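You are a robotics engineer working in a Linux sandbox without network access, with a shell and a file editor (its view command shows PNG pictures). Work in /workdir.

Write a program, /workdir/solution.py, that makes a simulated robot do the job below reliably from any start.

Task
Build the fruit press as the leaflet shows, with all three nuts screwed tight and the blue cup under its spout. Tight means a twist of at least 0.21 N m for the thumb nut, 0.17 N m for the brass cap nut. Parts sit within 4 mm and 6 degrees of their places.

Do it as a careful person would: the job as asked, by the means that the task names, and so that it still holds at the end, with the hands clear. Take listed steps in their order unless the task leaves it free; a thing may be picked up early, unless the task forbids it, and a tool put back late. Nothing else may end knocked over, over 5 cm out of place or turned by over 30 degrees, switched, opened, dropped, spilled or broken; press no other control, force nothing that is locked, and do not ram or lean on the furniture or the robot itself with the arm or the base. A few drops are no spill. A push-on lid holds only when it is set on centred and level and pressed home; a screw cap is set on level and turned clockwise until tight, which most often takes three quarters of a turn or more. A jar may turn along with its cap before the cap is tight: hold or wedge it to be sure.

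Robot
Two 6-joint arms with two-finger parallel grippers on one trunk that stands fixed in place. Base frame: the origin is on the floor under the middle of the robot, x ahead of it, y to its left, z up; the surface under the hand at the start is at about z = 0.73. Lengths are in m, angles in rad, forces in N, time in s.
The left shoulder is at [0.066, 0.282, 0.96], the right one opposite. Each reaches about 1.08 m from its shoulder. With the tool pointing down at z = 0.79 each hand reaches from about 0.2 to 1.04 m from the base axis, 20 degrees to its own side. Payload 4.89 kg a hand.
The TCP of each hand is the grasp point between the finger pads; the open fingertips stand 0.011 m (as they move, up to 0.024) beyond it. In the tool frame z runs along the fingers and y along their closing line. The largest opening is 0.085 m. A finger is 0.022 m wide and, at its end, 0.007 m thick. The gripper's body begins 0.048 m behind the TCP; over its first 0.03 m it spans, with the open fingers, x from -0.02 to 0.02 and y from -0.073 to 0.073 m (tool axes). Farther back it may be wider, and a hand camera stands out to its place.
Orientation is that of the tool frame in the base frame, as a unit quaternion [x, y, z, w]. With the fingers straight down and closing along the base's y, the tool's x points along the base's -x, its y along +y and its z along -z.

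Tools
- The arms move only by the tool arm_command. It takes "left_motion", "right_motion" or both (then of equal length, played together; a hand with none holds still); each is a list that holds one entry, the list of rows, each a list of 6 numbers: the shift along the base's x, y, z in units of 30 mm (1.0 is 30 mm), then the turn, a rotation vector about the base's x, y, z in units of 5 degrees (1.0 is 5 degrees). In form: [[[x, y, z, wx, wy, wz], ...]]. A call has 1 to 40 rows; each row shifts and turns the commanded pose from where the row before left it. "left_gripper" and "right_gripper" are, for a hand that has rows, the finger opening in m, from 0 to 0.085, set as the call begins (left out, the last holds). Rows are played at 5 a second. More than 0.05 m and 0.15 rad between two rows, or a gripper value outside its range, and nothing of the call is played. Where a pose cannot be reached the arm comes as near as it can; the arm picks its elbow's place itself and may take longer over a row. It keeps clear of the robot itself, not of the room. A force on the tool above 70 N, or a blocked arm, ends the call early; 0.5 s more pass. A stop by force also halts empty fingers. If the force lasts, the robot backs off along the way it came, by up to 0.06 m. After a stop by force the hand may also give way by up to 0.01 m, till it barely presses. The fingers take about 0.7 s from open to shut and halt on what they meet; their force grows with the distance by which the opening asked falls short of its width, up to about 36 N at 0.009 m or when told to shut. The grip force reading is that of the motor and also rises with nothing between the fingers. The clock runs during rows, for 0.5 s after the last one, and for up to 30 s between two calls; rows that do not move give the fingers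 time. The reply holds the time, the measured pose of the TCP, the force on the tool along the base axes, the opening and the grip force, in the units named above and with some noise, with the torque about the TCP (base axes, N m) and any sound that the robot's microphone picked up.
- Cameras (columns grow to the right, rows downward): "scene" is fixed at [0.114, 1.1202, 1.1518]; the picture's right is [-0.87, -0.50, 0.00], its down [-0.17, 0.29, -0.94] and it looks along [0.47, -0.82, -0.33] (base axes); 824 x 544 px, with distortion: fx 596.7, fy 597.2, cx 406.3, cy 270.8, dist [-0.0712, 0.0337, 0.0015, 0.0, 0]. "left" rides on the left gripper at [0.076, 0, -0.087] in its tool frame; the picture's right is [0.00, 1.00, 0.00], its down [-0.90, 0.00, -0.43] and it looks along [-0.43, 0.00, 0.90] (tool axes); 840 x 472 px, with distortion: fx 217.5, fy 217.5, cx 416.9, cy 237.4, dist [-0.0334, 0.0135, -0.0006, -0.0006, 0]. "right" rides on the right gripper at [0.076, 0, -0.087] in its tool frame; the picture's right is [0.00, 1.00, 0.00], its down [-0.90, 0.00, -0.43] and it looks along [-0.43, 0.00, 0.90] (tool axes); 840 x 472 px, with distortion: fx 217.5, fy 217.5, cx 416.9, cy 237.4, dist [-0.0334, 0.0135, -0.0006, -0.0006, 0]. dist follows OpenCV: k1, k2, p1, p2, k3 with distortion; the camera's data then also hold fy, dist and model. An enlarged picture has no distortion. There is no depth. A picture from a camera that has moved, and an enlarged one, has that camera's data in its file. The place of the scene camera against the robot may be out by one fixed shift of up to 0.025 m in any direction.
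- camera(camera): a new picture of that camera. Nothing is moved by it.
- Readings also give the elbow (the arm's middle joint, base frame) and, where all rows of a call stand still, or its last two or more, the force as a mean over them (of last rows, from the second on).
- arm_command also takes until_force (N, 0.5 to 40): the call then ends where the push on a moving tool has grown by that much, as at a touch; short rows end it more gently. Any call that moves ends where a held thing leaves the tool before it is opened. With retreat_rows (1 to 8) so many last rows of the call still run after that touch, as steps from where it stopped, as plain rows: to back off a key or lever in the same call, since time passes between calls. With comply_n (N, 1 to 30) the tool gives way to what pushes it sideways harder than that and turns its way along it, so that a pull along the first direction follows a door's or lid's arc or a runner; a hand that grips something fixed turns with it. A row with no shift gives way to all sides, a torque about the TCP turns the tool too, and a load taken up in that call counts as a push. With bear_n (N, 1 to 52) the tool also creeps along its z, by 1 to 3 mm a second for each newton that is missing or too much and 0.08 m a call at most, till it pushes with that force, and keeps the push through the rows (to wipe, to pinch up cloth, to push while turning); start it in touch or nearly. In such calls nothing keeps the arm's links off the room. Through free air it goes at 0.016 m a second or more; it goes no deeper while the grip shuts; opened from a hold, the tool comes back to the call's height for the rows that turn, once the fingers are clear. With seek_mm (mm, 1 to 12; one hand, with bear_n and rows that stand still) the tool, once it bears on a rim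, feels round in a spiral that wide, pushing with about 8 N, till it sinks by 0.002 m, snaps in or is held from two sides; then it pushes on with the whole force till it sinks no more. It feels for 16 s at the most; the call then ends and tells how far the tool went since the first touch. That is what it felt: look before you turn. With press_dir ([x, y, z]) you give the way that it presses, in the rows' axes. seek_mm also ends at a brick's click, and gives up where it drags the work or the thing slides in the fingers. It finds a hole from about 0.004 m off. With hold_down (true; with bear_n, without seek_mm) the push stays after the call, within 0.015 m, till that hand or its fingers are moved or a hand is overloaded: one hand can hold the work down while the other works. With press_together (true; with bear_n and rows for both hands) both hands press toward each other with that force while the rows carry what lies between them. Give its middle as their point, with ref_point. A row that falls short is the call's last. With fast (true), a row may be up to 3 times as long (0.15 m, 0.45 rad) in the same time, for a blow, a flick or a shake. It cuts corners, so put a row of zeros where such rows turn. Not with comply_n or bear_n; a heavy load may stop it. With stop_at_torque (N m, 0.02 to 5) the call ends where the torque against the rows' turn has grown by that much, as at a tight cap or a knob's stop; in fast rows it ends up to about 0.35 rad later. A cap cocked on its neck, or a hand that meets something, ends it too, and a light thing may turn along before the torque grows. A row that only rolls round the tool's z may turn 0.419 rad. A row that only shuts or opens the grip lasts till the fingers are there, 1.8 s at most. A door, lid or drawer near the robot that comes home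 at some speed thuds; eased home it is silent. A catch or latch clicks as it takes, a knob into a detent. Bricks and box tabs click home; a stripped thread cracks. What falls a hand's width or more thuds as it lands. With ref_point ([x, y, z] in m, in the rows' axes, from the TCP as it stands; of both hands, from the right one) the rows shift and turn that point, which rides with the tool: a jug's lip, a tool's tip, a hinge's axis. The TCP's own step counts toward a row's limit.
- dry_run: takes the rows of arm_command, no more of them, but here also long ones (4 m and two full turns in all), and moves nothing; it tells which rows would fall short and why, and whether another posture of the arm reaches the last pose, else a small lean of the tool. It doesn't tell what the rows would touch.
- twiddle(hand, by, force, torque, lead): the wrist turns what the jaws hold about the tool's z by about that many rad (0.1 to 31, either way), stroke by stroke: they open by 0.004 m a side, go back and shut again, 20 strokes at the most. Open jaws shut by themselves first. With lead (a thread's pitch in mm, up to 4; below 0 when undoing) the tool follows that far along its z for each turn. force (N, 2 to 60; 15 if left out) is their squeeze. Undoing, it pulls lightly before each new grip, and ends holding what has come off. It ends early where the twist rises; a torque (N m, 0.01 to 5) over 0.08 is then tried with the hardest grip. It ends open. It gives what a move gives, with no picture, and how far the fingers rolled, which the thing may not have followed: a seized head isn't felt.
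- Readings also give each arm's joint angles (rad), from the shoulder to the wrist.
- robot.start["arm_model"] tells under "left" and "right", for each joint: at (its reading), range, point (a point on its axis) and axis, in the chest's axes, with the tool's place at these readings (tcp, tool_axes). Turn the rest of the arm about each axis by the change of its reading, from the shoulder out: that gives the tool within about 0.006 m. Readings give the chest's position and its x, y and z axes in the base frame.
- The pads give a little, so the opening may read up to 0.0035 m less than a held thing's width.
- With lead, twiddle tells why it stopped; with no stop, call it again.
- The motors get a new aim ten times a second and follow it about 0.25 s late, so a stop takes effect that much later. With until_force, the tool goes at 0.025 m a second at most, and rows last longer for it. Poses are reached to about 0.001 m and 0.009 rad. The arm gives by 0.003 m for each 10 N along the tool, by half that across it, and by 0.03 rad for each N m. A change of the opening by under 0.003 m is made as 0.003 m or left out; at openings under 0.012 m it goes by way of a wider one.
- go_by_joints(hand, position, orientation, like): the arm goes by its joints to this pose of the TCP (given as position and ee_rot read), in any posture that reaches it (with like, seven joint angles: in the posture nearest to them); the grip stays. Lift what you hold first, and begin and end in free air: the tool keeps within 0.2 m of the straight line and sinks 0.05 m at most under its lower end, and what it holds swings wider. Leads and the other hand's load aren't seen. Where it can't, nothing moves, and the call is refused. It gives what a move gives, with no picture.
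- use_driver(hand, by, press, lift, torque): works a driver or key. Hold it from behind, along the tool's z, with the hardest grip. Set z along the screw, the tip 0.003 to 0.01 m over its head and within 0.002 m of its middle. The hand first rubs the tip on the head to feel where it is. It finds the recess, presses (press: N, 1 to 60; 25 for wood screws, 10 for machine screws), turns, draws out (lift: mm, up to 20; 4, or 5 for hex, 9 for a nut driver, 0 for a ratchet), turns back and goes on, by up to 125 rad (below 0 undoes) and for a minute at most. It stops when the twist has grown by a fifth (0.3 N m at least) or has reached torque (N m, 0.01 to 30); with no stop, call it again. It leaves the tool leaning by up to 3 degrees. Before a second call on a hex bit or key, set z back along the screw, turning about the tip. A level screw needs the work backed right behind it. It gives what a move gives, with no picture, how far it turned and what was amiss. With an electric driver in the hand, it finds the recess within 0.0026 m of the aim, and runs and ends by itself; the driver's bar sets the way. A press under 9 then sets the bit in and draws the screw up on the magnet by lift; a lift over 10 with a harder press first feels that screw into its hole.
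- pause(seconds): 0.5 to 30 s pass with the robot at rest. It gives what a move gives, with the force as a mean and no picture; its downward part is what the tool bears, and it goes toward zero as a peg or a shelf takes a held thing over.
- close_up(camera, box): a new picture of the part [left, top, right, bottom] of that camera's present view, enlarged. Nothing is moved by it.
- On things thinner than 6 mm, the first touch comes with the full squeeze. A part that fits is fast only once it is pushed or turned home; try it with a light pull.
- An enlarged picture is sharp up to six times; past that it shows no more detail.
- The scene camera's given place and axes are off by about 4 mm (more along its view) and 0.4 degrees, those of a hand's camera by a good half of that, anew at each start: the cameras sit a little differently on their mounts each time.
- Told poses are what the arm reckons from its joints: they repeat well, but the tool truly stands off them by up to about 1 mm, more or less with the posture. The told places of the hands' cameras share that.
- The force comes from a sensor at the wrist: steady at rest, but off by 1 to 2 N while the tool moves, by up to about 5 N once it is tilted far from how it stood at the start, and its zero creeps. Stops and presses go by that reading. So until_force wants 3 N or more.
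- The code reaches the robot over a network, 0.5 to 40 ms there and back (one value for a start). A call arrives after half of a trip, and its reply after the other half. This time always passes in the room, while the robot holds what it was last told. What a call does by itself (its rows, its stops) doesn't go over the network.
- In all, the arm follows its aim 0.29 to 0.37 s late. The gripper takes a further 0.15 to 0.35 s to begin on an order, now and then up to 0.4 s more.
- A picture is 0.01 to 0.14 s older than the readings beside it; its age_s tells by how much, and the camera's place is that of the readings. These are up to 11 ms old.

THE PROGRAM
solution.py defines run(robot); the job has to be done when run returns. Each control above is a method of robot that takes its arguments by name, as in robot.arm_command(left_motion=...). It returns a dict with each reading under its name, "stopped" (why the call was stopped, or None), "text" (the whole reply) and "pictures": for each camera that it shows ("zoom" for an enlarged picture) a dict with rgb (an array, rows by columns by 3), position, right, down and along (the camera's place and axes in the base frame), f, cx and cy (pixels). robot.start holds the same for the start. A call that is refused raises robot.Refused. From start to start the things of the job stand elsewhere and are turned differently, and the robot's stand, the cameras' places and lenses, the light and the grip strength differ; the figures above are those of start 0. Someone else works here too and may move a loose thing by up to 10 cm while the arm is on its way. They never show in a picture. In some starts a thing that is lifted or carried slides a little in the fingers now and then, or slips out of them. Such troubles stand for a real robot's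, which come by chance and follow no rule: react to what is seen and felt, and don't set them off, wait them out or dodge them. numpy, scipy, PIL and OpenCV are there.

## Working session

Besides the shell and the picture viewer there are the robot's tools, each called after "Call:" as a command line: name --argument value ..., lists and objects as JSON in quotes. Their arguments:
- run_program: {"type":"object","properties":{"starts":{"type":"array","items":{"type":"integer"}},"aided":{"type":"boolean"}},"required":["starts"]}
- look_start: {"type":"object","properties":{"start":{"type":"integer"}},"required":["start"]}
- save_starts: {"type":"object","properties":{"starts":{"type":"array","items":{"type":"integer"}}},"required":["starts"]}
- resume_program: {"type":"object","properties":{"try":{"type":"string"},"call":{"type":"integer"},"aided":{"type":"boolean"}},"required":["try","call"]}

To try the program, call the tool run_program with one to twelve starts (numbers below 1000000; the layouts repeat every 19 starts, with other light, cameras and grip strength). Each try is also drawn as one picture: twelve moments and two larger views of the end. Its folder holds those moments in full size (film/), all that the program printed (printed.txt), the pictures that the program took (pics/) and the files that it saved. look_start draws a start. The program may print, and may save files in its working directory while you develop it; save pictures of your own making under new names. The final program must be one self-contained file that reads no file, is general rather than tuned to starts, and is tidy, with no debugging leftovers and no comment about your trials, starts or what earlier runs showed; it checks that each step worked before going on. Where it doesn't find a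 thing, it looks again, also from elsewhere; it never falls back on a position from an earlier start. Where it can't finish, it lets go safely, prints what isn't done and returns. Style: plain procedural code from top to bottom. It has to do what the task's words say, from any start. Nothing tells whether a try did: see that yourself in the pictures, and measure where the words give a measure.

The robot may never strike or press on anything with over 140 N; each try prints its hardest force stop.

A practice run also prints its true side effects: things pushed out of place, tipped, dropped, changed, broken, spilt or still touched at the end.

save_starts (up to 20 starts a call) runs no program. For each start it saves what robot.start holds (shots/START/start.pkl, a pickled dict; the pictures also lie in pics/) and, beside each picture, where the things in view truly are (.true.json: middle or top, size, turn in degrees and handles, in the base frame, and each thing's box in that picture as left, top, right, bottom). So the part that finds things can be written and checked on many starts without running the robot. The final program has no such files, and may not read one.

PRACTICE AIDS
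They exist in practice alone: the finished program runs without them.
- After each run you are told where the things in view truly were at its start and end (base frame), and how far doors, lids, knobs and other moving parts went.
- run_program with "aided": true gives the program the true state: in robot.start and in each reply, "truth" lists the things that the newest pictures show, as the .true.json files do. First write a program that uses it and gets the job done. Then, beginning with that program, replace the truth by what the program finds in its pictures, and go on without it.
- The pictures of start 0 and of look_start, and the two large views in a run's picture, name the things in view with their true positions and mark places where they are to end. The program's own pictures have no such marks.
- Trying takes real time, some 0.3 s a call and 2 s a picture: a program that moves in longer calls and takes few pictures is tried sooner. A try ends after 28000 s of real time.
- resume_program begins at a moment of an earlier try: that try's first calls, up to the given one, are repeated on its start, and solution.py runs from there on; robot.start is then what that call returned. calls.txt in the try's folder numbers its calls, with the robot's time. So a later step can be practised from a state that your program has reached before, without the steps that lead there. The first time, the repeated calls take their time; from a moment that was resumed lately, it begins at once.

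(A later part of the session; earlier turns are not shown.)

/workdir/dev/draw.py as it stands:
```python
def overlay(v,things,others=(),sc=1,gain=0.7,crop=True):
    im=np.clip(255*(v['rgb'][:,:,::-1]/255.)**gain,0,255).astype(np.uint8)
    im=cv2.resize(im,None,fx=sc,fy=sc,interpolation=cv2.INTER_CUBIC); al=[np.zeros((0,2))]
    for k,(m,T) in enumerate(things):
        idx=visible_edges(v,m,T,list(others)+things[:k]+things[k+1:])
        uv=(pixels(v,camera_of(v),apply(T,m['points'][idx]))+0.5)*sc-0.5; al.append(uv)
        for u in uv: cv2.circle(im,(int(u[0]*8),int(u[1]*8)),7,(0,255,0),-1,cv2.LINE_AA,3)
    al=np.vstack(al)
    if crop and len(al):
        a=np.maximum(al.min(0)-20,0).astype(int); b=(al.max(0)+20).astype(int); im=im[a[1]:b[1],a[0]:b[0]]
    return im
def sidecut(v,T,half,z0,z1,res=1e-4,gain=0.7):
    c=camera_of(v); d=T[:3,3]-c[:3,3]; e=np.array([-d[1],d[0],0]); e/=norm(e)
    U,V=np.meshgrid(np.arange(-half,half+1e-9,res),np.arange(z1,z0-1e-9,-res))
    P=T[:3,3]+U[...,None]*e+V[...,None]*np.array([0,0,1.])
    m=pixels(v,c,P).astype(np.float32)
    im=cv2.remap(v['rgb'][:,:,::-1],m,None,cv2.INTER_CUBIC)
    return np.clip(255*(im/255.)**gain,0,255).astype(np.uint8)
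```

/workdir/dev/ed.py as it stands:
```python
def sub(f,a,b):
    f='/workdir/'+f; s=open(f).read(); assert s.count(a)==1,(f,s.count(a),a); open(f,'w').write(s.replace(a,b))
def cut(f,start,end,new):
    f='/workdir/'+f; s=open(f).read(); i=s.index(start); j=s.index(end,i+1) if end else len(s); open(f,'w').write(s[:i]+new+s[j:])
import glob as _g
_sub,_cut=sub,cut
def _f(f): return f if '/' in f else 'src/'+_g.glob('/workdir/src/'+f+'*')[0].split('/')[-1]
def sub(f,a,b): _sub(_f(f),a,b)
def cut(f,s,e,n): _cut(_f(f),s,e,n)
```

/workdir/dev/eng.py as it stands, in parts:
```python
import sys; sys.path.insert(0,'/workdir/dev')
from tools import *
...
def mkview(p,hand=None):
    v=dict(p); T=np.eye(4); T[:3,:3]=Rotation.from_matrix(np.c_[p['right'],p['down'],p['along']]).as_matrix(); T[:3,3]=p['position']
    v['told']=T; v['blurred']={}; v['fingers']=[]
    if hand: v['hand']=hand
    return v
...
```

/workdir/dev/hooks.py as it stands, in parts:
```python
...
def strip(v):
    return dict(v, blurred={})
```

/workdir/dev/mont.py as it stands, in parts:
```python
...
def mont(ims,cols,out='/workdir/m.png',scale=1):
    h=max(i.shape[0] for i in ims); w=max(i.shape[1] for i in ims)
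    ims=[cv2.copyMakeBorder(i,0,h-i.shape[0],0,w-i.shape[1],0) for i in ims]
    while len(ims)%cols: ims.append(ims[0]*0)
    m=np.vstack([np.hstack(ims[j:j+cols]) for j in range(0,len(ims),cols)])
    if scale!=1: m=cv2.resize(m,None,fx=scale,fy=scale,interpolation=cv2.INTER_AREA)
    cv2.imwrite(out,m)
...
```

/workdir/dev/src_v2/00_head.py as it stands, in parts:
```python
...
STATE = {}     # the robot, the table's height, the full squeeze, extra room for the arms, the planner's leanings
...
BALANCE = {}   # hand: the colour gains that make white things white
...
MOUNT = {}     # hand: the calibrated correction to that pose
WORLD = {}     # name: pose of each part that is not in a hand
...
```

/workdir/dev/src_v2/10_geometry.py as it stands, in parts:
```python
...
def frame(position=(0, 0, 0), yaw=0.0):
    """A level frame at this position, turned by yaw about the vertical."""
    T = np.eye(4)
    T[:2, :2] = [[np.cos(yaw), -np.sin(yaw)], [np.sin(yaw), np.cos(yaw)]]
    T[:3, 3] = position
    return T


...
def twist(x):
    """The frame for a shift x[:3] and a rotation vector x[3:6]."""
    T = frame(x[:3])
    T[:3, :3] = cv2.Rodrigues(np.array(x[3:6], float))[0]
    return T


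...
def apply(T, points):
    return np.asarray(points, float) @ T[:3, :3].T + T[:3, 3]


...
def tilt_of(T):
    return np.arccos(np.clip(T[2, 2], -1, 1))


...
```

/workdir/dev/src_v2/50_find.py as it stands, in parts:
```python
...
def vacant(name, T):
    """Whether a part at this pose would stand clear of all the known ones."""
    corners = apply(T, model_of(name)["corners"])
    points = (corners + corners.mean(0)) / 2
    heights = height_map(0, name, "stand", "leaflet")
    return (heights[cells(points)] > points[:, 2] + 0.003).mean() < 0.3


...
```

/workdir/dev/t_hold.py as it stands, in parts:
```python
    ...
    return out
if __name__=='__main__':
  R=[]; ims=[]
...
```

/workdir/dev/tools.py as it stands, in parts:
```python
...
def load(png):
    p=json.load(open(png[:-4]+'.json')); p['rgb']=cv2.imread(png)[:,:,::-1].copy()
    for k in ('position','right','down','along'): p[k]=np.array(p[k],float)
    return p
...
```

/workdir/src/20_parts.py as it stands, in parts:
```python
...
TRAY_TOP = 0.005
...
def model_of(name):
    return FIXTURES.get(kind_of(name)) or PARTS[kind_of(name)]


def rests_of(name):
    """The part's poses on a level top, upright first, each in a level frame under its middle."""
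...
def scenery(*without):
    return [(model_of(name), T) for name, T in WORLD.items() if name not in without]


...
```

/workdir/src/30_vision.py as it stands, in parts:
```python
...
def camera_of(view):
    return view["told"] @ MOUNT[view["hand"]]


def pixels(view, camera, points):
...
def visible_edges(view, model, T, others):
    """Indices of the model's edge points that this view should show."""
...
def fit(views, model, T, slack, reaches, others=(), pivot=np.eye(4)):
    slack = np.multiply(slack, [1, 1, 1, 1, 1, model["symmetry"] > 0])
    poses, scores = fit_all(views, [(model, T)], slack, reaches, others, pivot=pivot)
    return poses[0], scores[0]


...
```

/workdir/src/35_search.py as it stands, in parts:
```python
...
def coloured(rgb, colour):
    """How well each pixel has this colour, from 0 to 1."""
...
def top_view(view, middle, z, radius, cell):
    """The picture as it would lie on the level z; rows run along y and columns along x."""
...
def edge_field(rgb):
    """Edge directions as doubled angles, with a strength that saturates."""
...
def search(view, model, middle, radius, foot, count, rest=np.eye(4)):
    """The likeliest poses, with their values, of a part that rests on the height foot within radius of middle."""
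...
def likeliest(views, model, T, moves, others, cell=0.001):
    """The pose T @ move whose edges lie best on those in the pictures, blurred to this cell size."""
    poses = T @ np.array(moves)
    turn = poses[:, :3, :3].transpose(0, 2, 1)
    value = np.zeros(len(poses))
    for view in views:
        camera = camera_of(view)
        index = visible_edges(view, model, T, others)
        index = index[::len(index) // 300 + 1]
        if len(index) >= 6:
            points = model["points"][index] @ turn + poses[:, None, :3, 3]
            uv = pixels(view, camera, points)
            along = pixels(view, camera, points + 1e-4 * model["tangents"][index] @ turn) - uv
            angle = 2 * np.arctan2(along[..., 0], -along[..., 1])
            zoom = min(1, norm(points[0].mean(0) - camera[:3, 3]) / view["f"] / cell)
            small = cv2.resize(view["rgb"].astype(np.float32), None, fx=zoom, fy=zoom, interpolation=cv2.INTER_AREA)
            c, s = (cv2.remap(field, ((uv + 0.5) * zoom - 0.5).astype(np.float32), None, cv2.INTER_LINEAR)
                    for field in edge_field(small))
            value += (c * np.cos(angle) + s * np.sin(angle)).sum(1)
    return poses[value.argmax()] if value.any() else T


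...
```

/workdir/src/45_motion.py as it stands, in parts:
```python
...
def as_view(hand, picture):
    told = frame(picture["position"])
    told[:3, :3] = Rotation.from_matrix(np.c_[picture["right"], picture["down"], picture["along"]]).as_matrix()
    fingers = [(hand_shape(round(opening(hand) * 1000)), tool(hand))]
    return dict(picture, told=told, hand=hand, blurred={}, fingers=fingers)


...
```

Call:
run_program --starts '[0,1,4,13,17,26,29,33]'

```text
start 0: the program ran to its end; ended at 388 s after 188 calls; force stops 0; side effects: press pan is still touched; picture: runs/038_start0/film.png
truly, at the start (base frame, m): fruit press stand middle [0.53, 0.254, 0.846], turned -170.0 degrees; tasting cup middle [0.414, 0.433, 0.762], turned -89.0 degrees; juice pan middle [0.608, 0.619, 0.746], turned -89.0 degrees; basket floor middle [0.438, 0.636, 0.745], turned -89.0 degrees; wooden stave middle [0.444, 0.071, 0.779], turned -99.0 degrees; wooden stave middle [0.435, 0.015, 0.779], turned -99.0 degrees; wooden stave middle [0.425, -0.04, 0.779], turned -99.0 degrees; wooden stave middle [0.416, -0.095, 0.779], turned -99.0 degrees; wooden stave middle [0.407, -0.15, 0.779], turned -99.0 degrees; wooden stave middle [0.513, 0.059, 0.779], turned -99.0 degrees; wooden stave middle [0.504, 0.004, 0.779], turned -99.0 degrees; wooden stave middle [0.494, -0.051, 0.779], turned -99.0 degrees; wooden stave middle [0.485, -0.106, 0.779], turned -99.0 degrees; wooden stave middle [0.476, -0.162, 0.779], turned -99.0 degrees; basket hoop middle [0.513, 0.461, 0.745], turned -89.0 degrees; press plunger middle [0.655, 0.457, 0.78], turned -89.0 degrees
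truly, at the end (base frame, m): fruit press stand middle [0.53, 0.254, 0.846], turned -170.0 degrees; tasting cup middle [0.414, 0.433, 0.762], turned -89.0 degrees; juice pan middle [0.534, 0.53, 0.766], turned -88.0 degrees; basket floor middle [0.438, 0.636, 0.745], turned -89.0 degrees; wooden stave middle [0.444, 0.071, 0.779], turned -99.0 degrees; wooden stave middle [0.435, 0.015, 0.779], turned -99.0 degrees; wooden stave middle [0.425, -0.04, 0.779], turned -99.0 degrees; wooden stave middle [0.416, -0.095, 0.779], turned -99.0 degrees; wooden stave middle [0.519, 0.088, 0.742], turned -108.0 degrees; wooden stave middle [0.513, 0.059, 0.779], turned -100.0 degrees; wooden stave middle [0.504, 0.004, 0.779], turned -99.0 degrees; wooden stave middle [0.528, 0.144, 0.734], turned 92.0 degrees; wooden stave middle [0.485, -0.106, 0.779], turned -99.0 degrees; wooden stave middle [0.459, -0.016, 0.739], turned -12.0 degrees; basket hoop middle [0.513, 0.462, 0.745], turned -89.0 degrees; press plunger middle [0.621, 0.381, 0.783], turned -86.0 degrees

start 1: the program ran to its end; ended at 353 s after 185 calls; force stops 0; side effects: none; picture: runs/038_start1/film.png
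truly, at the start (base frame, m): fruit press stand middle [0.671, 0.154, 0.846], turned -92.0 degrees; tasting cup middle [0.515, 0.35, 0.762], turned -90.0 degrees; juice pan middle [0.712, 0.533, 0.746], turned -90.0 degrees; basket floor middle [0.542, 0.553, 0.745], turned -90.0 degrees; wooden stave middle [0.521, -0.053, 0.779], turned -94.0 degrees; wooden stave middle [0.518, -0.109, 0.779], turned -94.0 degrees; wooden stave middle [0.514, -0.165, 0.779], turned -94.0 degrees; wooden stave middle [0.51, -0.221, 0.779], turned -94.0 degrees; wooden stave middle [0.507, -0.277, 0.779], turned -94.0 degrees; wooden stave middle [0.591, -0.058, 0.779], turned -94.0 degrees; wooden stave middle [0.588, -0.113, 0.779], turned -94.0 degrees; wooden stave middle [0.584, -0.169, 0.779], turned -94.0 degrees; wooden stave middle [0.58, -0.225, 0.779], turned -94.0 degrees; wooden stave middle [0.577, -0.281, 0.779], turned -94.0 degrees; basket hoop middle [0.615, 0.377, 0.745], turned -90.0 degrees; press plunger middle [0.757, 0.37, 0.78], turned -90.0 degrees
truly, at the end (base frame, m): fruit press stand middle [0.671, 0.154, 0.846], turned -92.0 degrees; tasting cup middle [0.52, 0.077, 0.756], turned 95.0 degrees; juice pan middle [0.713, 0.532, 0.746], turned -91.0 degrees; basket floor middle [0.612, 0.37, 0.765], turned -88.0 degrees; wooden stave middle [0.565, 0.04, 0.734], turned 5.0 degrees; wooden stave middle [0.518, -0.109, 0.779], turned -94.0 degrees; wooden stave middle [0.514, -0.165, 0.779], turned -94.0 degrees; wooden stave middle [0.51, -0.221, 0.779], turned -94.0 degrees; wooden stave middle [0.507, -0.277, 0.779], turned -94.0 degrees; wooden stave middle [0.591, -0.058, 0.779], turned -94.0 degrees; wooden stave middle [0.588, -0.113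, 0.779], turned -94.0 degrees; wooden stave middle [0.584, -0.169, 0.779], turned -94.0 degrees; wooden stave middle [0.58, -0.225, 0.779], turned -94.0 degrees; wooden stave middle [0.68, -0.165, 0.746], turned 40.0 degrees; basket hoop middle [0.615, 0.377, 0.745], turned -90.0 degrees; press plunger middle [0.79, 0.354, 0.783], turned -92.0 degrees

start 4: the program ran to its end; ended at 405 s after 198 calls; force stops 0; side effects: none; picture: runs/038_start4/film.png
truly, at the start (base frame, m): fruit press stand middle [0.55, 0.244, 0.846], turned -91.0 degrees; tasting cup middle [0.399, 0.499, 0.762], turned 143.0 degrees; juice pan middle [0.612, 0.633, 0.746], turned -90.0 degrees; basket floor middle [0.442, 0.653, 0.745], turned -90.0 degrees; wooden stave middle [0.42, 0.047, 0.779], turned -90.0 degrees; wooden stave middle [0.42, -0.009, 0.779], turned -90.0 degrees; wooden stave middle [0.42, -0.065, 0.779], turned -90.0 degrees; wooden stave middle [0.42, -0.121, 0.779], turned -90.0 degrees; wooden stave middle [0.42, -0.177, 0.779], turned -90.0 degrees; wooden stave middle [0.49, 0.047, 0.779], turned -90.0 degrees; wooden stave middle [0.49, -0.009, 0.779], turned -90.0 degrees; wooden stave middle [0.49, -0.065, 0.779], turned -90.0 degrees; wooden stave middle [0.49, -0.121, 0.779], turned -90.0 degrees; wooden stave middle [0.49, -0.177, 0.779], turned -90.0 degrees; basket hoop middle [0.515, 0.477, 0.745], turned -90.0 degrees; press plunger middle [0.655, 0.49, 0.78], turned -2.0 degrees
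truly, at the end (base frame, m): fruit press stand middle [0.55, 0.244, 0.846], turned -91.0 degrees; tasting cup middle [0.397, 0.5, 0.762], turned 142.0 degrees; juice pan middle [0.614, 0.564, 0.754], turned -85.0 degrees; basket floor middle [0.46, 0.439, 0.748], turned -87.0 degrees; wooden stave middle [0.42, 0.047, 0.779], turned -90.0 degrees; wooden stave middle [0.42, -0.009, 0.779], turned -90.0 degrees; wooden stave middle [0.42, -0.065, 0.779], turned -90.0 degrees; wooden stave middle [0.42, -0.121, 0.779], turned -90.0 degrees; wooden stave middle [0.508, 0.019, 0.747], turned -55.0 degrees; wooden stave middle [0.49, 0.047, 0.779], turned -90.0 degrees; wooden stave middle [0.49, -0.009, 0.779], turned -90.0 degrees; wooden stave middle [0.49, -0.065, 0.779], turned -91.0 degrees; wooden stave middle [0.489, -0.121, 0.779], turned -90.0 degrees; wooden stave middle [0.498, -0.097, 0.747], turned 125.0 degrees; basket hoop middle [0.556, 0.343, 0.906], turned -132.0 degrees; press plunger middle [0.675, 0.471, 0.78], turned 48.0 degrees

start 13: the program ran to its end; ended at 362 s after 184 calls; force stops 0; side effects: press stave on the floor; picture: runs/038_start13/film.png
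truly, at the start (base frame, m): fruit press stand middle [0.523, 0.27, 0.846], turned -170.0 degrees; tasting cup middle [0.404, 0.473, 0.762], turned -89.0 degrees; juice pan middle [0.597, 0.66, 0.746], turned -89.0 degrees; basket floor middle [0.427, 0.677, 0.745], turned -89.0 degrees; wooden stave middle [0.419, 0.001, 0.779], turned -90.0 degrees; wooden stave middle [0.419, -0.055, 0.779], turned -90.0 degrees; wooden stave middle [0.419, -0.111, 0.779], turned -90.0 degrees; wooden stave middle [0.419, -0.167, 0.779], turned -90.0 degrees; wooden stave middle [0.419, -0.223, 0.779], turned -90.0 degrees; wooden stave middle [0.489, 0.001, 0.779], turned -90.0 degrees; wooden stave middle [0.489, -0.055, 0.779], turned -90.0 degrees; wooden stave middle [0.489, -0.111, 0.779], turned -90.0 degrees; wooden stave middle [0.489, -0.167, 0.779], turned -90.0 degrees; wooden stave middle [0.489, -0.223, 0.779], turned -90.0 degrees; basket hoop middle [0.503, 0.502, 0.745], turned -89.0 degrees; press plunger middle [0.65, 0.51, 0.78], turned -95.0 degrees
truly, at the end (base frame, m): fruit press stand middle [0.523, 0.27, 0.846], turned -170.0 degrees; tasting cup middle [0.404, 0.473, 0.762], turned -89.0 degrees; juice pan middle [0.579, 0.64, 0.756], turned -89.0 degrees; basket floor middle [0.427, 0.677, 0.745], turned -89.0 degrees; wooden stave middle [0.464, 0.094, 0.734], turned 9.0 degrees; wooden stave middle [0.419, -0.055, 0.779], turned -90.0 degrees; wooden stave middle [0.419, -0.111, 0.779], turned -90.0 degrees; wooden stave middle [0.419, -0.167, 0.779], turned -90.0 degrees; wooden stave middle [0.516, -0.185, 0.004], turned 10.0 degrees; wooden stave middle [0.489, 0.001, 0.779], turned -90.0 degrees; wooden stave middle [0.489, -0.055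, 0.779], turned -90.0 degrees; wooden stave middle [0.452, -0.111, 0.739], turned 175.0 degrees; wooden stave middle [0.489, -0.167, 0.779], turned -90.0 degrees; wooden stave middle [0.565, -0.199, 0.739], turned 80.0 degrees; basket hoop middle [0.503, 0.502, 0.745], turned -89.0 degrees; press plunger middle [0.594, 0.482, 0.765], turned -2.0 degrees

start 17: the program ran to its end; ended at 359 s after 174 calls; force stops 0; side effects: press floor is still touched; picture: runs/038_start17/film.png
truly, at the start (base frame, m): fruit press stand middle [0.53, 0.25, 0.846], turned -92.0 degrees; tasting cup middle [0.406, 0.487, 0.762], turned -6.0 degrees; juice pan middle [0.606, 0.657, 0.746], turned -86.0 degrees; basket floor middle [0.435, 0.663, 0.745], turned -86.0 degrees; wooden stave middle [0.42, 0.047, 0.779], turned -90.0 degrees; wooden stave middle [0.42, -0.009, 0.779], turned -90.0 degrees; wooden stave middle [0.42, -0.065, 0.779], turned -90.0 degrees; wooden stave middle [0.42, -0.121, 0.779], turned -90.0 degrees; wooden stave middle [0.42, -0.177, 0.779], turned -90.0 degrees; wooden stave middle [0.49, 0.047, 0.779], turned -90.0 degrees; wooden stave middle [0.49, -0.009, 0.779], turned -90.0 degrees; wooden stave middle [0.49, -0.065, 0.779], turned -90.0 degrees; wooden stave middle [0.49, -0.121, 0.779], turned -90.0 degrees; wooden stave middle [0.49, -0.177, 0.779], turned -90.0 degrees; basket hoop middle [0.521, 0.494, 0.745], turned -86.0 degrees; press plunger middle [0.664, 0.498, 0.78], turned -86.0 degrees
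truly, at the end (base frame, m): fruit press stand middle [0.53, 0.25, 0.846], turned -92.0 degrees; tasting cup middle [0.406, 0.488, 0.762], turned -18.0 degrees; juice pan middle [0.606, 0.657, 0.746], turned -86.0 degrees; basket floor middle [0.592, -0.002, 0.989], turned -110.0 degrees; wooden stave middle [0.445, 0.032, 0.739], turned 174.0 degrees; wooden stave middle [0.42, -0.009, 0.779], turned -90.0 degrees; wooden stave middle [0.42, -0.065, 0.779], turned -90.0 degrees; wooden stave middle [0.42, -0.121, 0.779], turned -90.0 degrees; wooden stave middle [0.515, 0.234, 0.804], turned 159.0 degrees; wooden stave middle [0.49, 0.047, 0.779], turned -89.0 degrees; wooden stave middle [0.49, -0.009, 0.779], turned -90.0 degrees; wooden stave middle [0.49, -0.065, 0.779], turned -90.0 degrees; wooden stave middle [0.49, -0.121, 0.779], turned -90.0 degrees; wooden stave middle [0.47, 0.024, 0.754], turned -113.0 degrees; basket hoop middle [0.521, 0.494, 0.745], turned -86.0 degrees; press plunger middle [0.664, 0.498, 0.78], turned -86.0 degrees

start 26: the program ran to its end; ended at 368 s after 195 calls; force stops 0; side effects: none; picture: runs/038_start26/film.png
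truly, at the start (base frame, m): fruit press stand middle [0.558, 0.148, 0.846], turned 158.0 degrees; tasting cup middle [0.398, 0.422, 0.762], turned -16.0 degrees; juice pan middle [0.612, 0.533, 0.746], turned -90.0 degrees; basket floor middle [0.442, 0.553, 0.745], turned -90.0 degrees; wooden stave middle [0.428, -0.06, 0.779], turned -93.0 degrees; wooden stave middle [0.425, -0.116, 0.779], turned -93.0 degrees; wooden stave middle [0.422, -0.172, 0.779], turned -93.0 degrees; wooden stave middle [0.419, -0.228, 0.779], turned -93.0 degrees; wooden stave middle [0.416, -0.284, 0.779], turned -93.0 degrees; wooden stave middle [0.498, -0.064, 0.779], turned -93.0 degrees; wooden stave middle [0.495, -0.12, 0.779], turned -93.0 degrees; wooden stave middle [0.492, -0.176, 0.779], turned -93.0 degrees; wooden stave middle [0.489, -0.232, 0.779], turned -93.0 degrees; wooden stave middle [0.486, -0.288, 0.779], turned -93.0 degrees; basket hoop middle [0.515, 0.377, 0.745], turned -90.0 degrees; press plunger middle [0.675, 0.355, 0.78], turned 116.0 degrees
truly, at the end (base frame, m): fruit press stand middle [0.558, 0.148, 0.846], turned 158.0 degrees; tasting cup middle [0.427, 0.425, 0.761], turned 42.0 degrees; juice pan middle [0.612, 0.533, 0.746], turned -90.0 degrees; basket floor middle [0.457, 0.325, 0.762], turned -102.0 degrees; wooden stave middle [0.618, 0.133, 0.734], turned 73.0 degrees; wooden stave middle [0.425, -0.116, 0.779], turned -93.0 degrees; wooden stave middle [0.422, -0.172, 0.779], turned -93.0 degrees; wooden stave middle [0.418, -0.228, 0.779], turned -92.0 degrees; wooden stave middle [0.415, -0.284, 0.779], turned -92.0 degrees; wooden stave middle [0.498, -0.064, 0.779], turned -92.0 degrees; wooden stave middle [0.495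, -0.12, 0.779], turned -93.0 degrees; wooden stave middle [0.492, -0.176, 0.779], turned -93.0 degrees; wooden stave middle [0.489, -0.232, 0.779], turned -93.0 degrees; wooden stave middle [0.468, -0.217, 0.739], turned 178.0 degrees; basket hoop middle [0.515, 0.377, 0.745], turned -90.0 degrees; press plunger middle [0.649, 0.286, 0.782], turned 115.0 degrees

start 29: the program ran to its end; ended at 413 s after 199 calls; force stops 0; side effects: none; picture: runs/038_start29/film.png
truly, at the start (base frame, m): fruit press stand middle [0.472, 0.144, 0.846], turned -158.0 degrees; tasting cup middle [0.395, 0.397, 0.762], turned -95.0 degrees; juice pan middle [0.609, 0.561, 0.746], turned -95.0 degrees; basket floor middle [0.441, 0.597, 0.745], turned -95.0 degrees; wooden stave middle [0.42, -0.053, 0.779], turned -90.0 degrees; wooden stave middle [0.42, -0.109, 0.779], turned -90.0 degrees; wooden stave middle [0.42, -0.165, 0.779], turned -90.0 degrees; wooden stave middle [0.42, -0.221, 0.779], turned -90.0 degrees; wooden stave middle [0.42, -0.277, 0.779], turned -90.0 degrees; wooden stave middle [0.49, -0.053, 0.779], turned -90.0 degrees; wooden stave middle [0.49, -0.109, 0.779], turned -90.0 degrees; wooden stave middle [0.49, -0.165, 0.779], turned -90.0 degrees; wooden stave middle [0.49, -0.221, 0.779], turned -90.0 degrees; wooden stave middle [0.49, -0.277, 0.779], turned -90.0 degrees; basket hoop middle [0.498, 0.415, 0.745], turned -95.0 degrees; press plunger middle [0.615, 0.413, 0.78], turned -95.0 degrees
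truly, at the end (base frame, m): fruit press stand middle [0.472, 0.144, 0.846], turned -158.0 degrees; tasting cup middle [0.395, 0.397, 0.762], turned -95.0 degrees; juice pan middle [0.497, 0.326, 0.759], turned -84.0 degrees; basket floor middle [0.481, 0.481, 0.764], turned -107.0 degrees; wooden stave middle [0.511, -0.014, 0.743], turned 47.0 degrees; wooden stave middle [0.42, -0.109, 0.779], turned -90.0 degrees; wooden stave middle [0.42, -0.165, 0.779], turned -90.0 degrees; wooden stave middle [0.42, -0.221, 0.779], turned -90.0 degrees; wooden stave middle [0.439, -0.108, 0.747], turned -81.0 degrees; wooden stave middle [0.49, -0.053, 0.779], turned -90.0 degrees; wooden stave middle [0.49, -0.109, 0.779], turned -90.0 degrees; wooden stave middle [0.49, -0.165, 0.779], turned -90.0 degrees; wooden stave middle [0.49, -0.221, 0.779], turned -90.0 degrees; wooden stave middle [0.49, -0.277, 0.779], turned -90.0 degrees; basket hoop middle [0.498, 0.415, 0.745], turned -95.0 degrees; press plunger middle [0.465, 0.177, 0.845], turned -106.0 degrees

start 33: the program ran to its end; ended at 425 s after 200 calls; force stops 0; side effects: none; picture: runs/038_start33/film.png
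truly, at the start (base frame, m): fruit press stand middle [0.417, 0.189, 0.846], turned -3.0 degrees; tasting cup middle [0.351, 0.359, 0.762], turned -92.0 degrees; juice pan middle [0.554, 0.535, 0.746], turned -92.0 degrees; basket floor middle [0.385, 0.561, 0.745], turned -92.0 degrees; wooden stave middle [0.377, -0.027, 0.779], turned -91.0 degrees; wooden stave middle [0.376, -0.083, 0.779], turned -91.0 degrees; wooden stave middle [0.375, -0.138, 0.779], turned -91.0 degrees; wooden stave middle [0.374, -0.194, 0.779], turned -91.0 degrees; wooden stave middle [0.373, -0.25, 0.779], turned -91.0 degrees; wooden stave middle [0.447, -0.028, 0.779], turned -91.0 degrees; wooden stave middle [0.446, -0.084, 0.779], turned -91.0 degrees; wooden stave middle [0.445, -0.14, 0.779], turned -91.0 degrees; wooden stave middle [0.444, -0.196, 0.779], turned -91.0 degrees; wooden stave middle [0.443, -0.252, 0.779], turned -91.0 degrees; basket hoop middle [0.452, 0.382, 0.745], turned -92.0 degrees; press plunger middle [0.594, 0.37, 0.78], turned -92.0 degrees
truly, at the end (base frame, m): fruit press stand middle [0.417, 0.189, 0.846], turned -3.0 degrees; tasting cup middle [0.351, 0.359, 0.762], turned -92.0 degrees; juice pan middle [0.554, 0.535, 0.746], turned -92.0 degrees; basket floor middle [0.384, 0.474, 0.756], turned -91.0 degrees; wooden stave middle [0.39, 0.002, 0.742], turned 28.0 degrees; wooden stave middle [0.376, -0.082, 0.779], turned -91.0 degrees; wooden stave middle [0.375, -0.138, 0.779], turned -91.0 degrees; wooden stave middle [0.374, -0.194, 0.779], turned -91.0 degrees; wooden stave middle [0.404, -0.071, 0.745], turned -5.0 degrees; wooden stave middle [0.447, -0.028, 0.779], turned -91.0 degrees; wooden stave middle [0.446, -0.084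, 0.779], turned -91.0 degrees; wooden stave middle [0.413, 0.012, 0.753], turned -1.0 degrees; wooden stave middle [0.444, -0.196, 0.779], turned -91.0 degrees; wooden stave middle [0.443, -0.252, 0.779], turned -91.0 degrees; basket hoop middle [0.452, 0.382, 0.745], turned -92.0 degrees; press plunger middle [0.594, 0.37, 0.78], turned -92.0 degrees
```

```bash
cd /workdir; grep -c FAIL runs/038*/log.txt | tr '\n' ' '; cat > dev/t_drop.py <<'EOF'
import sys; sys.path.insert(0,'/workdir/dev')
from eng import *
import time
FILES=sorted(glob.glob('/workdir/runs/038*/drop*.pkl'))
def case(i):
    d=pickle.load(open(FILES[i],'rb'))
    WORLD.clear(); WORLD.update(d['WORLD']); MOUNT.update(d['MOUNT']); BALANCE.update(d['BALANCE']); STATE['table']=d['table']
    return d
def patch(v,spot,r=0.13,px=220):
    rgb,x,y,_=top_view(v,spot,STATE['table']+0.015,r,2*r/px)
    return np.ascontiguousarray(np.clip(255*(rgb[:,:,::-1].transpose(1,0,2)[::-1,::-1]/255)**0.8,0,255).astype(np.uint8))
if __name__=='__main__':
    ims=[]
    for i in range(len(FILES)):
        d=case(i); im=patch(d['views'][0],d['spot'],px=190); cv2.putText(im,'%d %s'%(i,d['name']),(2,12),0,0.45,(0,0,0),3); cv2.putText(im,'%d %s'%(i,d['name']),(2,12),0,0.45,(0,255,255),1); ims.append(im)
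    mont(ims,8)
EOF
python dev/t_drop.py
```

```text
runs/038_start0/log.txt:1 runs/038_start1/log.txt:1 runs/038_start13/log.txt:1 runs/038_start17/log.txt:2 runs/038_start26/log.txt:0 runs/038_start29/log.txt:0 runs/038_start33/log.txt:0 runs/038_start4/log.txt:0 
```

View /workdir/m.png

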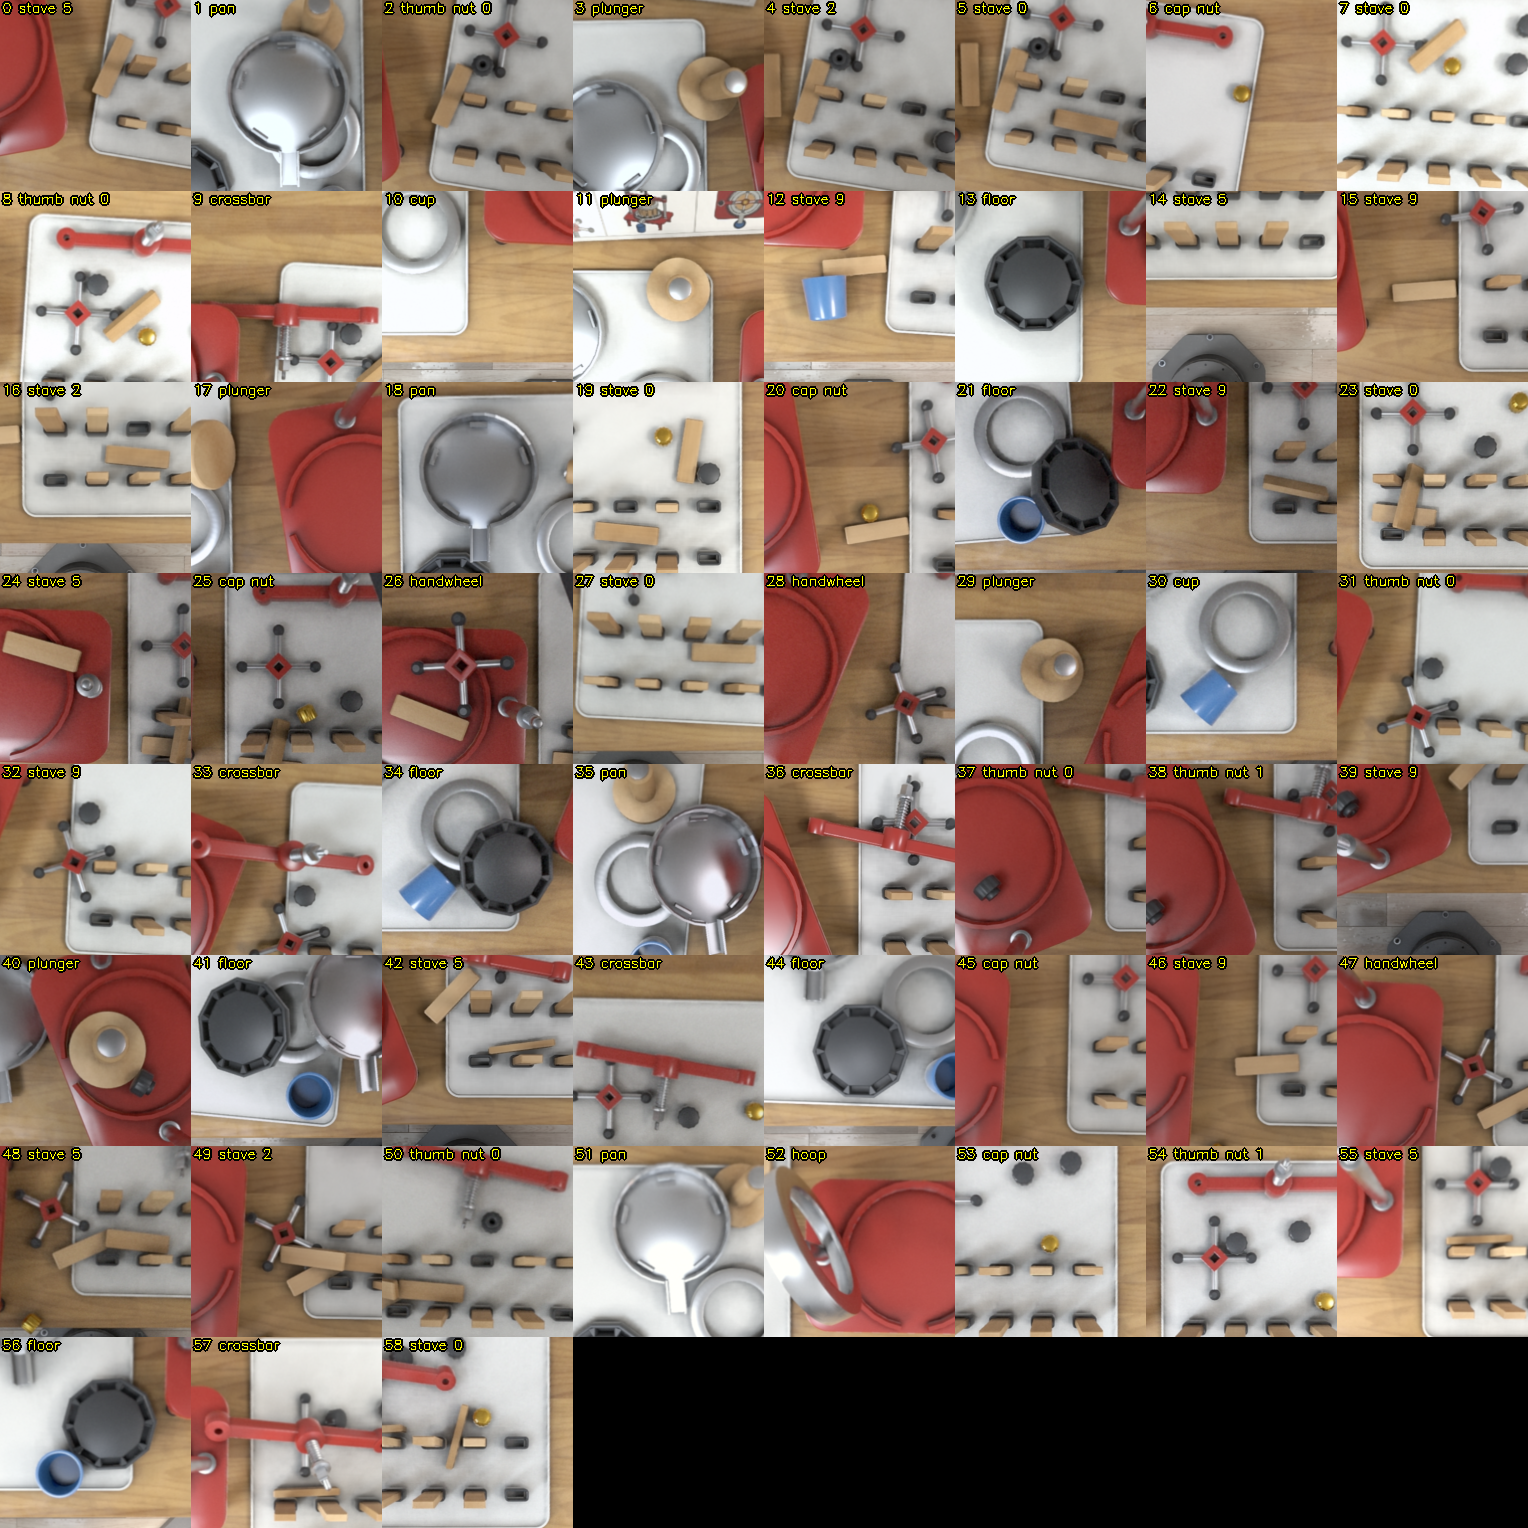

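```bash
cd /workdir; python - <<'EOF'
import sys; sys.path.insert(0,'dev')
from ed import *
sub('35_search','''            zoom = min(1, norm(points[0].mean(0) - camera[:3, 3]) / view["f"] / cell)
            small = cv2.resize(view["rgb"].astype(np.float32), None, fx=zoom, fy=zoom, interpolation=cv2.INTER_AREA)
            c, s = (cv2.remap(field, ((uv + 0.5) * zoom - 0.5).astype(np.float32), None, cv2.INTER_LINEAR)
                    for field in edge_field(small))
''','''            zoom = round(min(1, norm(points[0].mean(0) - camera[:3, 3]) / view["f"] / cell), 2)
            if zoom not in view["fields"]:
                view["fields"][zoom] = edge_field(cv2.resize(view["rgb"].astype(np.float32), None, fx=zoom, fy=zoom,
                                                             interpolation=cv2.INTER_AREA))
            c, s = (cv2.remap(field, ((uv + 0.5) * zoom - 0.5).astype(np.float32), None, cv2.INTER_LINEAR)
                    for field in view["fields"][zoom])
''')
sub('45_motion','blurred={}, fingers','blurred={}, fields={}, fingers')
sub('dev/hooks.py','dict(v, blurred={})','dict(v, blurred={}, fields={})')
sub('dev/eng.py',"v['blurred']={};","v['blurred']={}; v['fields']={};")
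EOF
cat > dev/t_id.py <<'EOF'
from t_drop import *
exec(open('/workdir/dev/p_id.py').read())
idx=[int(a) for a in sys.argv[2:]] or range(len(FILES))
if sys.argv[1] in '01' and len(sys.argv)==2: idx=idx[int(sys.argv[1])::2]
for i in idx:
    d=case(i); views=[dict(v,fields={}) for v in d['views']]; t0=time.time(); name=d['name']
    res=identify(views,name,d['spot'],0.15)
    s='%d %s %.0fs '%(i,name,time.time()-t0)
    for q,T in res[:3]: s+=' | %.2f %s t%.0f'%(q,((apply(T,model_of(name)['corners'].mean(0))-np.r_[d['spot'],STATE['table']])*1000).round().astype(int),np.degrees(tilt_of(T)))
    print(s,flush=True)
    pickle.dump(res,open('/tmp/id%d.pkl'%i,'wb'))
EOF
cat > dev/t_idv.py <<'EOF'
from t_drop import *
ims=[]
for i in [int(a) for a in sys.argv[1:]] or range(len(FILES)):
    d=case(i); res=pickle.load(open('/tmp/id%d.pkl'%i,'rb')); m=model_of(d['name']); v=d['views'][1]
    if not res: continue
    q,T=res[0]; im=overlay(v,[(m,T)],scenery(),sc=2,crop=False); uv=pixels(v,camera_of(v),apply(T,m['corners']))*2
    c=(uv.min(0)+uv.max(0))/2; r=max(np.ptp(uv,axis=0).max()*0.6,50); S=190 if len(sys.argv)==1 else 300
    im=cv2.warpAffine(im,np.array([[S/2/r,0,S/2-c[0]*S/2/r],[0,S/2/r,S/2-c[1]*S/2/r]]),(S,S),flags=cv2.INTER_AREA)
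    for col,w in (((0,0,0),3),((0,255,255),1)): cv2.putText(im,'%d %s %.2f t%.0f'%(i,d['name'][:5],q,np.degrees(tilt_of(T))),(2,12),0,0.45,col,w)
    ims.append(im)
mont(ims,8 if len(sys.argv)==1 else 5)
EOF
cat > dev/p_id.py <<'EOF'
JITTER = np.random.default_rng(0).normal(size=(6, 500, 6)) * (np.arange(500) > 0)[:, None]
def tumble(views, model, T, others):
    middle = frame((model["corners"].min(0) + model["corners"].max(0)) / 2)
    size = norm(model["corners"] - middle[:3, 3], axis=1).max()
    lead = camera_of(views[0])[:3, 3] - (T @ middle)[:3, 3]
    tilts = np.arange(-3, 4) * 0.13
    moves = [inv(T) @ frame(lead / norm(lead) * up) @ T @ middle @ twist((0, 0, 0, *(T[:3, :3].T @ (a, b, 0)))) @ inv(middle)
             for up in np.arange(-0.008, 0.04, 0.004) for a in tilts for b in tilts]
    T = likeliest(views, model, T, moves, others, 0.0025)
    spread = np.r_[[0.004] * 3, np.multiply(min(0.005 / size, 0.25), (1, 1, model["symmetry"] > 0))]
    for scale, jitter in zip((1, 0.7, 0.4), JITTER):
        moves = [middle @ twist(x * spread * scale) @ inv(middle) for x in jitter]
        T = likeliest(views, model, T, moves, others, 0.0025 * scale)
    return fit(views, model, T, (0.004, 0.004, 0.004, 0.1, 0.1, 0.1), (0.003, 0.0015, 0.0008), others, middle)

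def colour_share(views, model, T, others):
    shares = []
    for view in views:
        index = visible_edges(view, model, T, others)
        inward = model["points"][index] - 0.0012 * (model["n1"] + model["n2"])[index]
        column, row = pixels(view, camera_of(view), apply(T, inward)).round().astype(int).T
        shares.append(coloured(view["rgb"] * BALANCE[view["hand"]], model["colour"])[row.clip(0, 471), column.clip(0, 839)])
    return np.concatenate(shares + [[0]]).mean()

def identify(views, name, spot, radius):
    model, others = model_of(name), scenery(name)
    places = [(spot, radius, TRAY_TOP)]
    if norm(spot - WORLD["stand"][:2, 3]) < 0.2:
        places += [(WORLD["stand"][:2, 3], 0.12, 0.07)]
    guesses = [(value, T) for rest in rests_of(name) for middle, reach, foot in places
               for T, value in search(views[0], model, middle, reach, STATE["table"] + foot, 4, rest)]
    out = []
    for value, T in sorted(guesses, key=lambda g: -g[0])[:14]:
        T, quality = tumble(views, model, T, others)
        shown = sum(len(visible_edges(v, model, T, others)) for v in views) / (sum(len(visible_edges(v, model, T, ())) for v in views) + 1e-6)
        out.append((quality * min(1, shown / 0.6) * min(1, colour_share(views, model, T, others) / 0.6) * vacant(name, T), T))
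    return sorted(out, key=lambda r: -r[0])
EOF
cd dev; export OMP_NUM_THREADS=1 OPENBLAS_NUM_THREADS=1; (timeout 570 python t_id.py 0 > /tmp/a.txt 2>&1 & timeout 570 python t_id.py 1 > /tmp/b.txt 2>&1; wait); sort -n /tmp/a.txt /tmp/b.txt
```

```text
0 stave 5 11s  | 0.81 [ 41 -24  13] t92 | 0.80 [ 41 -24  13] t92 | 0.10 [-23 207  75] t110
1 pan 6s  | 0.37 [-2 -2 32] t9 | 0.23 [-13  -4  54] t32 | 0.11 [ 64 129  22] t6
2 thumb nut 0 10s  | 0.62 [40 -7 18] t180 | 0.51 [42 -9  8] t17 | 0.49 [41 -7  8] t8
3 plunger 8s  | 0.65 [  8 -64  63] t12 | 0.26 [  2 -58  23] t114 | 0.26 [ 17 -72  60] t14
4 stave 2 7s  | 0.89 [ 15 124   1] t85 | 0.85 [ 6 65 12] t91 | 0.05 [ -4 161   4] t105
5 stave 0 7s  | 0.92 [ 30 113   3] t88 | 0.91 [-39 -49  10] t90 | 0.83 [21 55 12] t91
6 cap nut 4s  | 0.82 [ 6 -1  5] t159 | 0.81 [ 6 -1  5] t161 | 0.77 [ 1 -2  5] t174
7 stave 0 8s  | 0.79 [67 -7 16] t90 | 0.79 [67 -7 16] t90 | 0.74 [68 -6 13] t89
8 thumb nut 0 8s  | 0.57 [ 3 -1 13] t10 | 0.57 [ 2 -1 13] t9 | 0.36 [ 6 -3 23] t129
9 crossbar 11s  | 0.45 [-53   0  24] t88 | 0.36 [-38  -6  34] t6 | 0.35 [-49  41  12] t98
10 cup 2s 
11 plunger 8s  | 0.61 [ -8 -13  63] t4 | 0.61 [ -8 -13  63] t4 | 0.61 [ -8 -13  63] t4
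12 stave 9 10s  | 0.92 [29  7  4] t88 | 0.22 [ 9 30 73] t13 | 0.09 [ 48 103  68] t107
13 floor 3s  | 0.55 [ 1 20 36] t4 | 0.55 [ 1 20 36] t4 | 0.50 [ 1 19 35] t5
14 stave 5 8s  | 0.91 [ 0 -5  0] t91 | 0.00 [ 7 24 -3] t93 | 0.00 [ 17 -82  -1] t93
15 stave 9 12s  | 0.90 [-6 12  5] t90 | 0.24 [  3 275  70] t107 | 0.20 [-36 270  74] t100
16 stave 2 9s  | 0.85 [ 30 -58   4] t83 | 0.85 [ 30 -58   3] t82 | 0.84 [ 28 -58   9] t90
17 plunger 12s  | 0.66 [ 31 137  30] t112 | 0.65 [ 31 137  30] t112 | 0.41 [ 33 136  19] t124
18 pan 6s  | 0.44 [ 6 -2 19] t6 | 0.25 [14 -6 14] t6 | 0.22 [ -55 -132   12] t14
19 stave 0 9s  | 0.94 [-77  58   9] t90 | 0.93 [-77  58   9] t90 | 0.92 [ 37 -30   9] t90
20 cap nut 6s  | 0.68 [-50 -10   3] t159 | 0.67 [-50 -11   2] t162 | 0.67 [-49 -10   2] t161
21 floor 4s  | 0.48 [-13 -34  40] t31 | 0.47 [-13 -34  40] t31 | 0.29 [-13 -34  38] t5
22 stave 9 11s  | 0.82 [-18 -72  15] t90 | 0.58 [-17 -73  16] t89 | 0.46 [-18 -54  43] t16
23 stave 0 8s  | 0.70 [-52  39   9] t90 | 0.67 [-27  33  18] t97 | 0.67 [-27  33  19] t97
24 stave 5 11s  | 0.95 [-30 -35   1] t90 | 0.95 [-43 -34   2] t90 | 0.94 [-17 -34   2] t90
25 cap nut 5s  | 0.65 [-60 -27  15] t95 | 0.59 [-58 -26   7] t164 | 0.57 [-63 -28   6] t164
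26 handwheel 5s  | 0.69 [-3 17 86] t11 | 0.35 [-4 17 71] t15 | 0.18 [-59  -3  80] t30
27 stave 0 9s  | 0.71 [ 21 -76   9] t90 | 0.68 [ 22 -76   9] t90 | 0.57 [ 22 -85   9] t102
28 handwheel 6s  | 0.61 [-47 -63  17] t4 | 0.15 [-74 140  83] t53 | 0.13 [-25 216  72] t29
29 plunger 12s  | 0.62 [ -3 -10  62] t10 | 0.62 [ -3 -10  62] t10 | 0.23 [25 -8 29] t135
30 cup 7s  | 0.70 [-33  36  30] t87 | 0.30 [-33  45  16] t99 | 0.29 [-33  45  15] t99
31 thumb nut 0 9s  | 0.56 [ 0  0 12] t5 | 0.56 [ 0  0 12] t6 | 0.48 [-4  1 16] t46
32 stave 9 8s  | 0.88 [84 44  2] t91 | 0.74 [ -42 -164    9] t90 | 0.00 [-16 -15  41] t11
33 crossbar 19s  | 0.36 [ 5  2 26] t2 | 0.27 [ 16 101  51] t19 | 0.25 [ 16 119  81] t12
34 floor 3s  | 0.53 [-12 -38  32] t14 | 0.53 [-12 -38  32] t14 | 0.53 [-12 -38  32] t14
35 pan 6s  | 0.58 [-12 -49  28] t14 | 0.12 [-13   3  39] t25 | 0.00 [110  67  11] t38
36 crossbar 18s  | 0.58 [ 37 -51  26] t83 | 0.52 [  6 -46  23] t101 | 0.42 [ 23 -31  38] t9
37 thumb nut 0 10s  | 0.69 [-41  67  84] t89 | 0.33 [-38  72  89] t161 | 0.31 [-35  75  79] t37
38 thumb nut 1 9s  | 0.66 [-68  98  85] t89 | 0.33 [-63 106  79] t38 | 0.33 [-63 106  79] t39
39 stave 9 11s  | 0.84 [134 -59  13] t94 | 0.84 [134 -59  13] t94 | 0.28 [ 52 -20  57] t34
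40 plunger 10s  | 0.79 [ -3 -13  32] t177 | 0.79 [ -3 -13  32] t178 | 0.79 [ -3 -13  31] t178
41 floor 3s  | 0.53 [27 56 34] t17 | 0.53 [27 55 35] t17 | 0.53 [27 55 34] t17
42 stave 5 11s  | 0.93 [  5 -59  18] t90 | 0.87 [76 35 13] t95 | 0.87 [76 35 13] t95
43 crossbar 12s  | 0.43 [-35   5  22] t92 | 0.38 [-19   4  35] t4 | 0.34 [-32  14  16] t95
44 floor 4s  | 0.54 [-2 -1 27] t12 | 0.54 [-2 -1 27] t12 | 0.31 [ 1  4 21] t19
45 cap nut 5s  | 0.54 [-156   30    4] t160 | 0.53 [-153   29    6] t157 | 0.48 [-152   29    8] t98
46 stave 9 11s  | 0.87 [-19 -35  14] t95 | 0.87 [-20 -35  14] t95 | 0.87 [-19 -35  13] t95
47 handwheel 6s  | 0.67 [-23 -57  11] t4 | 0.23 [-13 162  71] t55 | 0.20 [-18 158  70] t59
48 stave 5 11s  | 0.82 [  0 -58  14] t83 | 0.75 [-10  14  15] t90 | 0.61 [-17  29  16] t89
49 stave 2 11s  | 0.80 [-22 -34  23] t109 | 0.79 [-22 -33  25] t106 | 0.78 [ -31 -117   20] t75
50 thumb nut 0 8s  | 0.63 [ 25 -20  16] t179 | 0.63 [ 25 -20  16] t180 | 0.63 [ 27 -21   5] t11
51 pan 6s  | 0.45 [19 -3 23] t6 | 0.28 [21 -1 26] t14 | 0.11 [-109  -57   43] t29
52 hoop 5s  | 0.14 [  3 120  17] t157 | 0.13 [ -2 138  13] t18 | 0.12 [11 87 66] t154
53 cap nut 4s  | 0.86 [0 0 5] t162 | 0.84 [0 0 5] t164 | 0.84 [ 0 -1  5] t163
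54 thumb nut 1 8s  | 0.57 [-4  7 13] t4 | 0.57 [-4  7 13] t3 | 0.44 [-100 -111   10] t95
55 stave 5 9s  | 0.78 [  2 -62  17] t90 | 0.58 [107  26   6] t87 | 0.51 [90 27  7] t88
56 floor 3s  | 0.46 [ 10 -18  19] t3 | 0.46 [ 10 -18  19] t3 | 0.46 [ 10 -18  19] t2
57 crossbar 9s  | 0.25 [-15 -21  75] t10 | 0.25 [-10  -2  58] t12 | 0.24 [-25 -22  43] t96
58 stave 0 6s  | 0.86 [-7 28 17] t90 | 0.83 [  3 142  18] t91 | 0.11 [-120   12   68] t116
```

```bash
cd /workdir/dev; python t_idv.py
```

```text
(no output)
```

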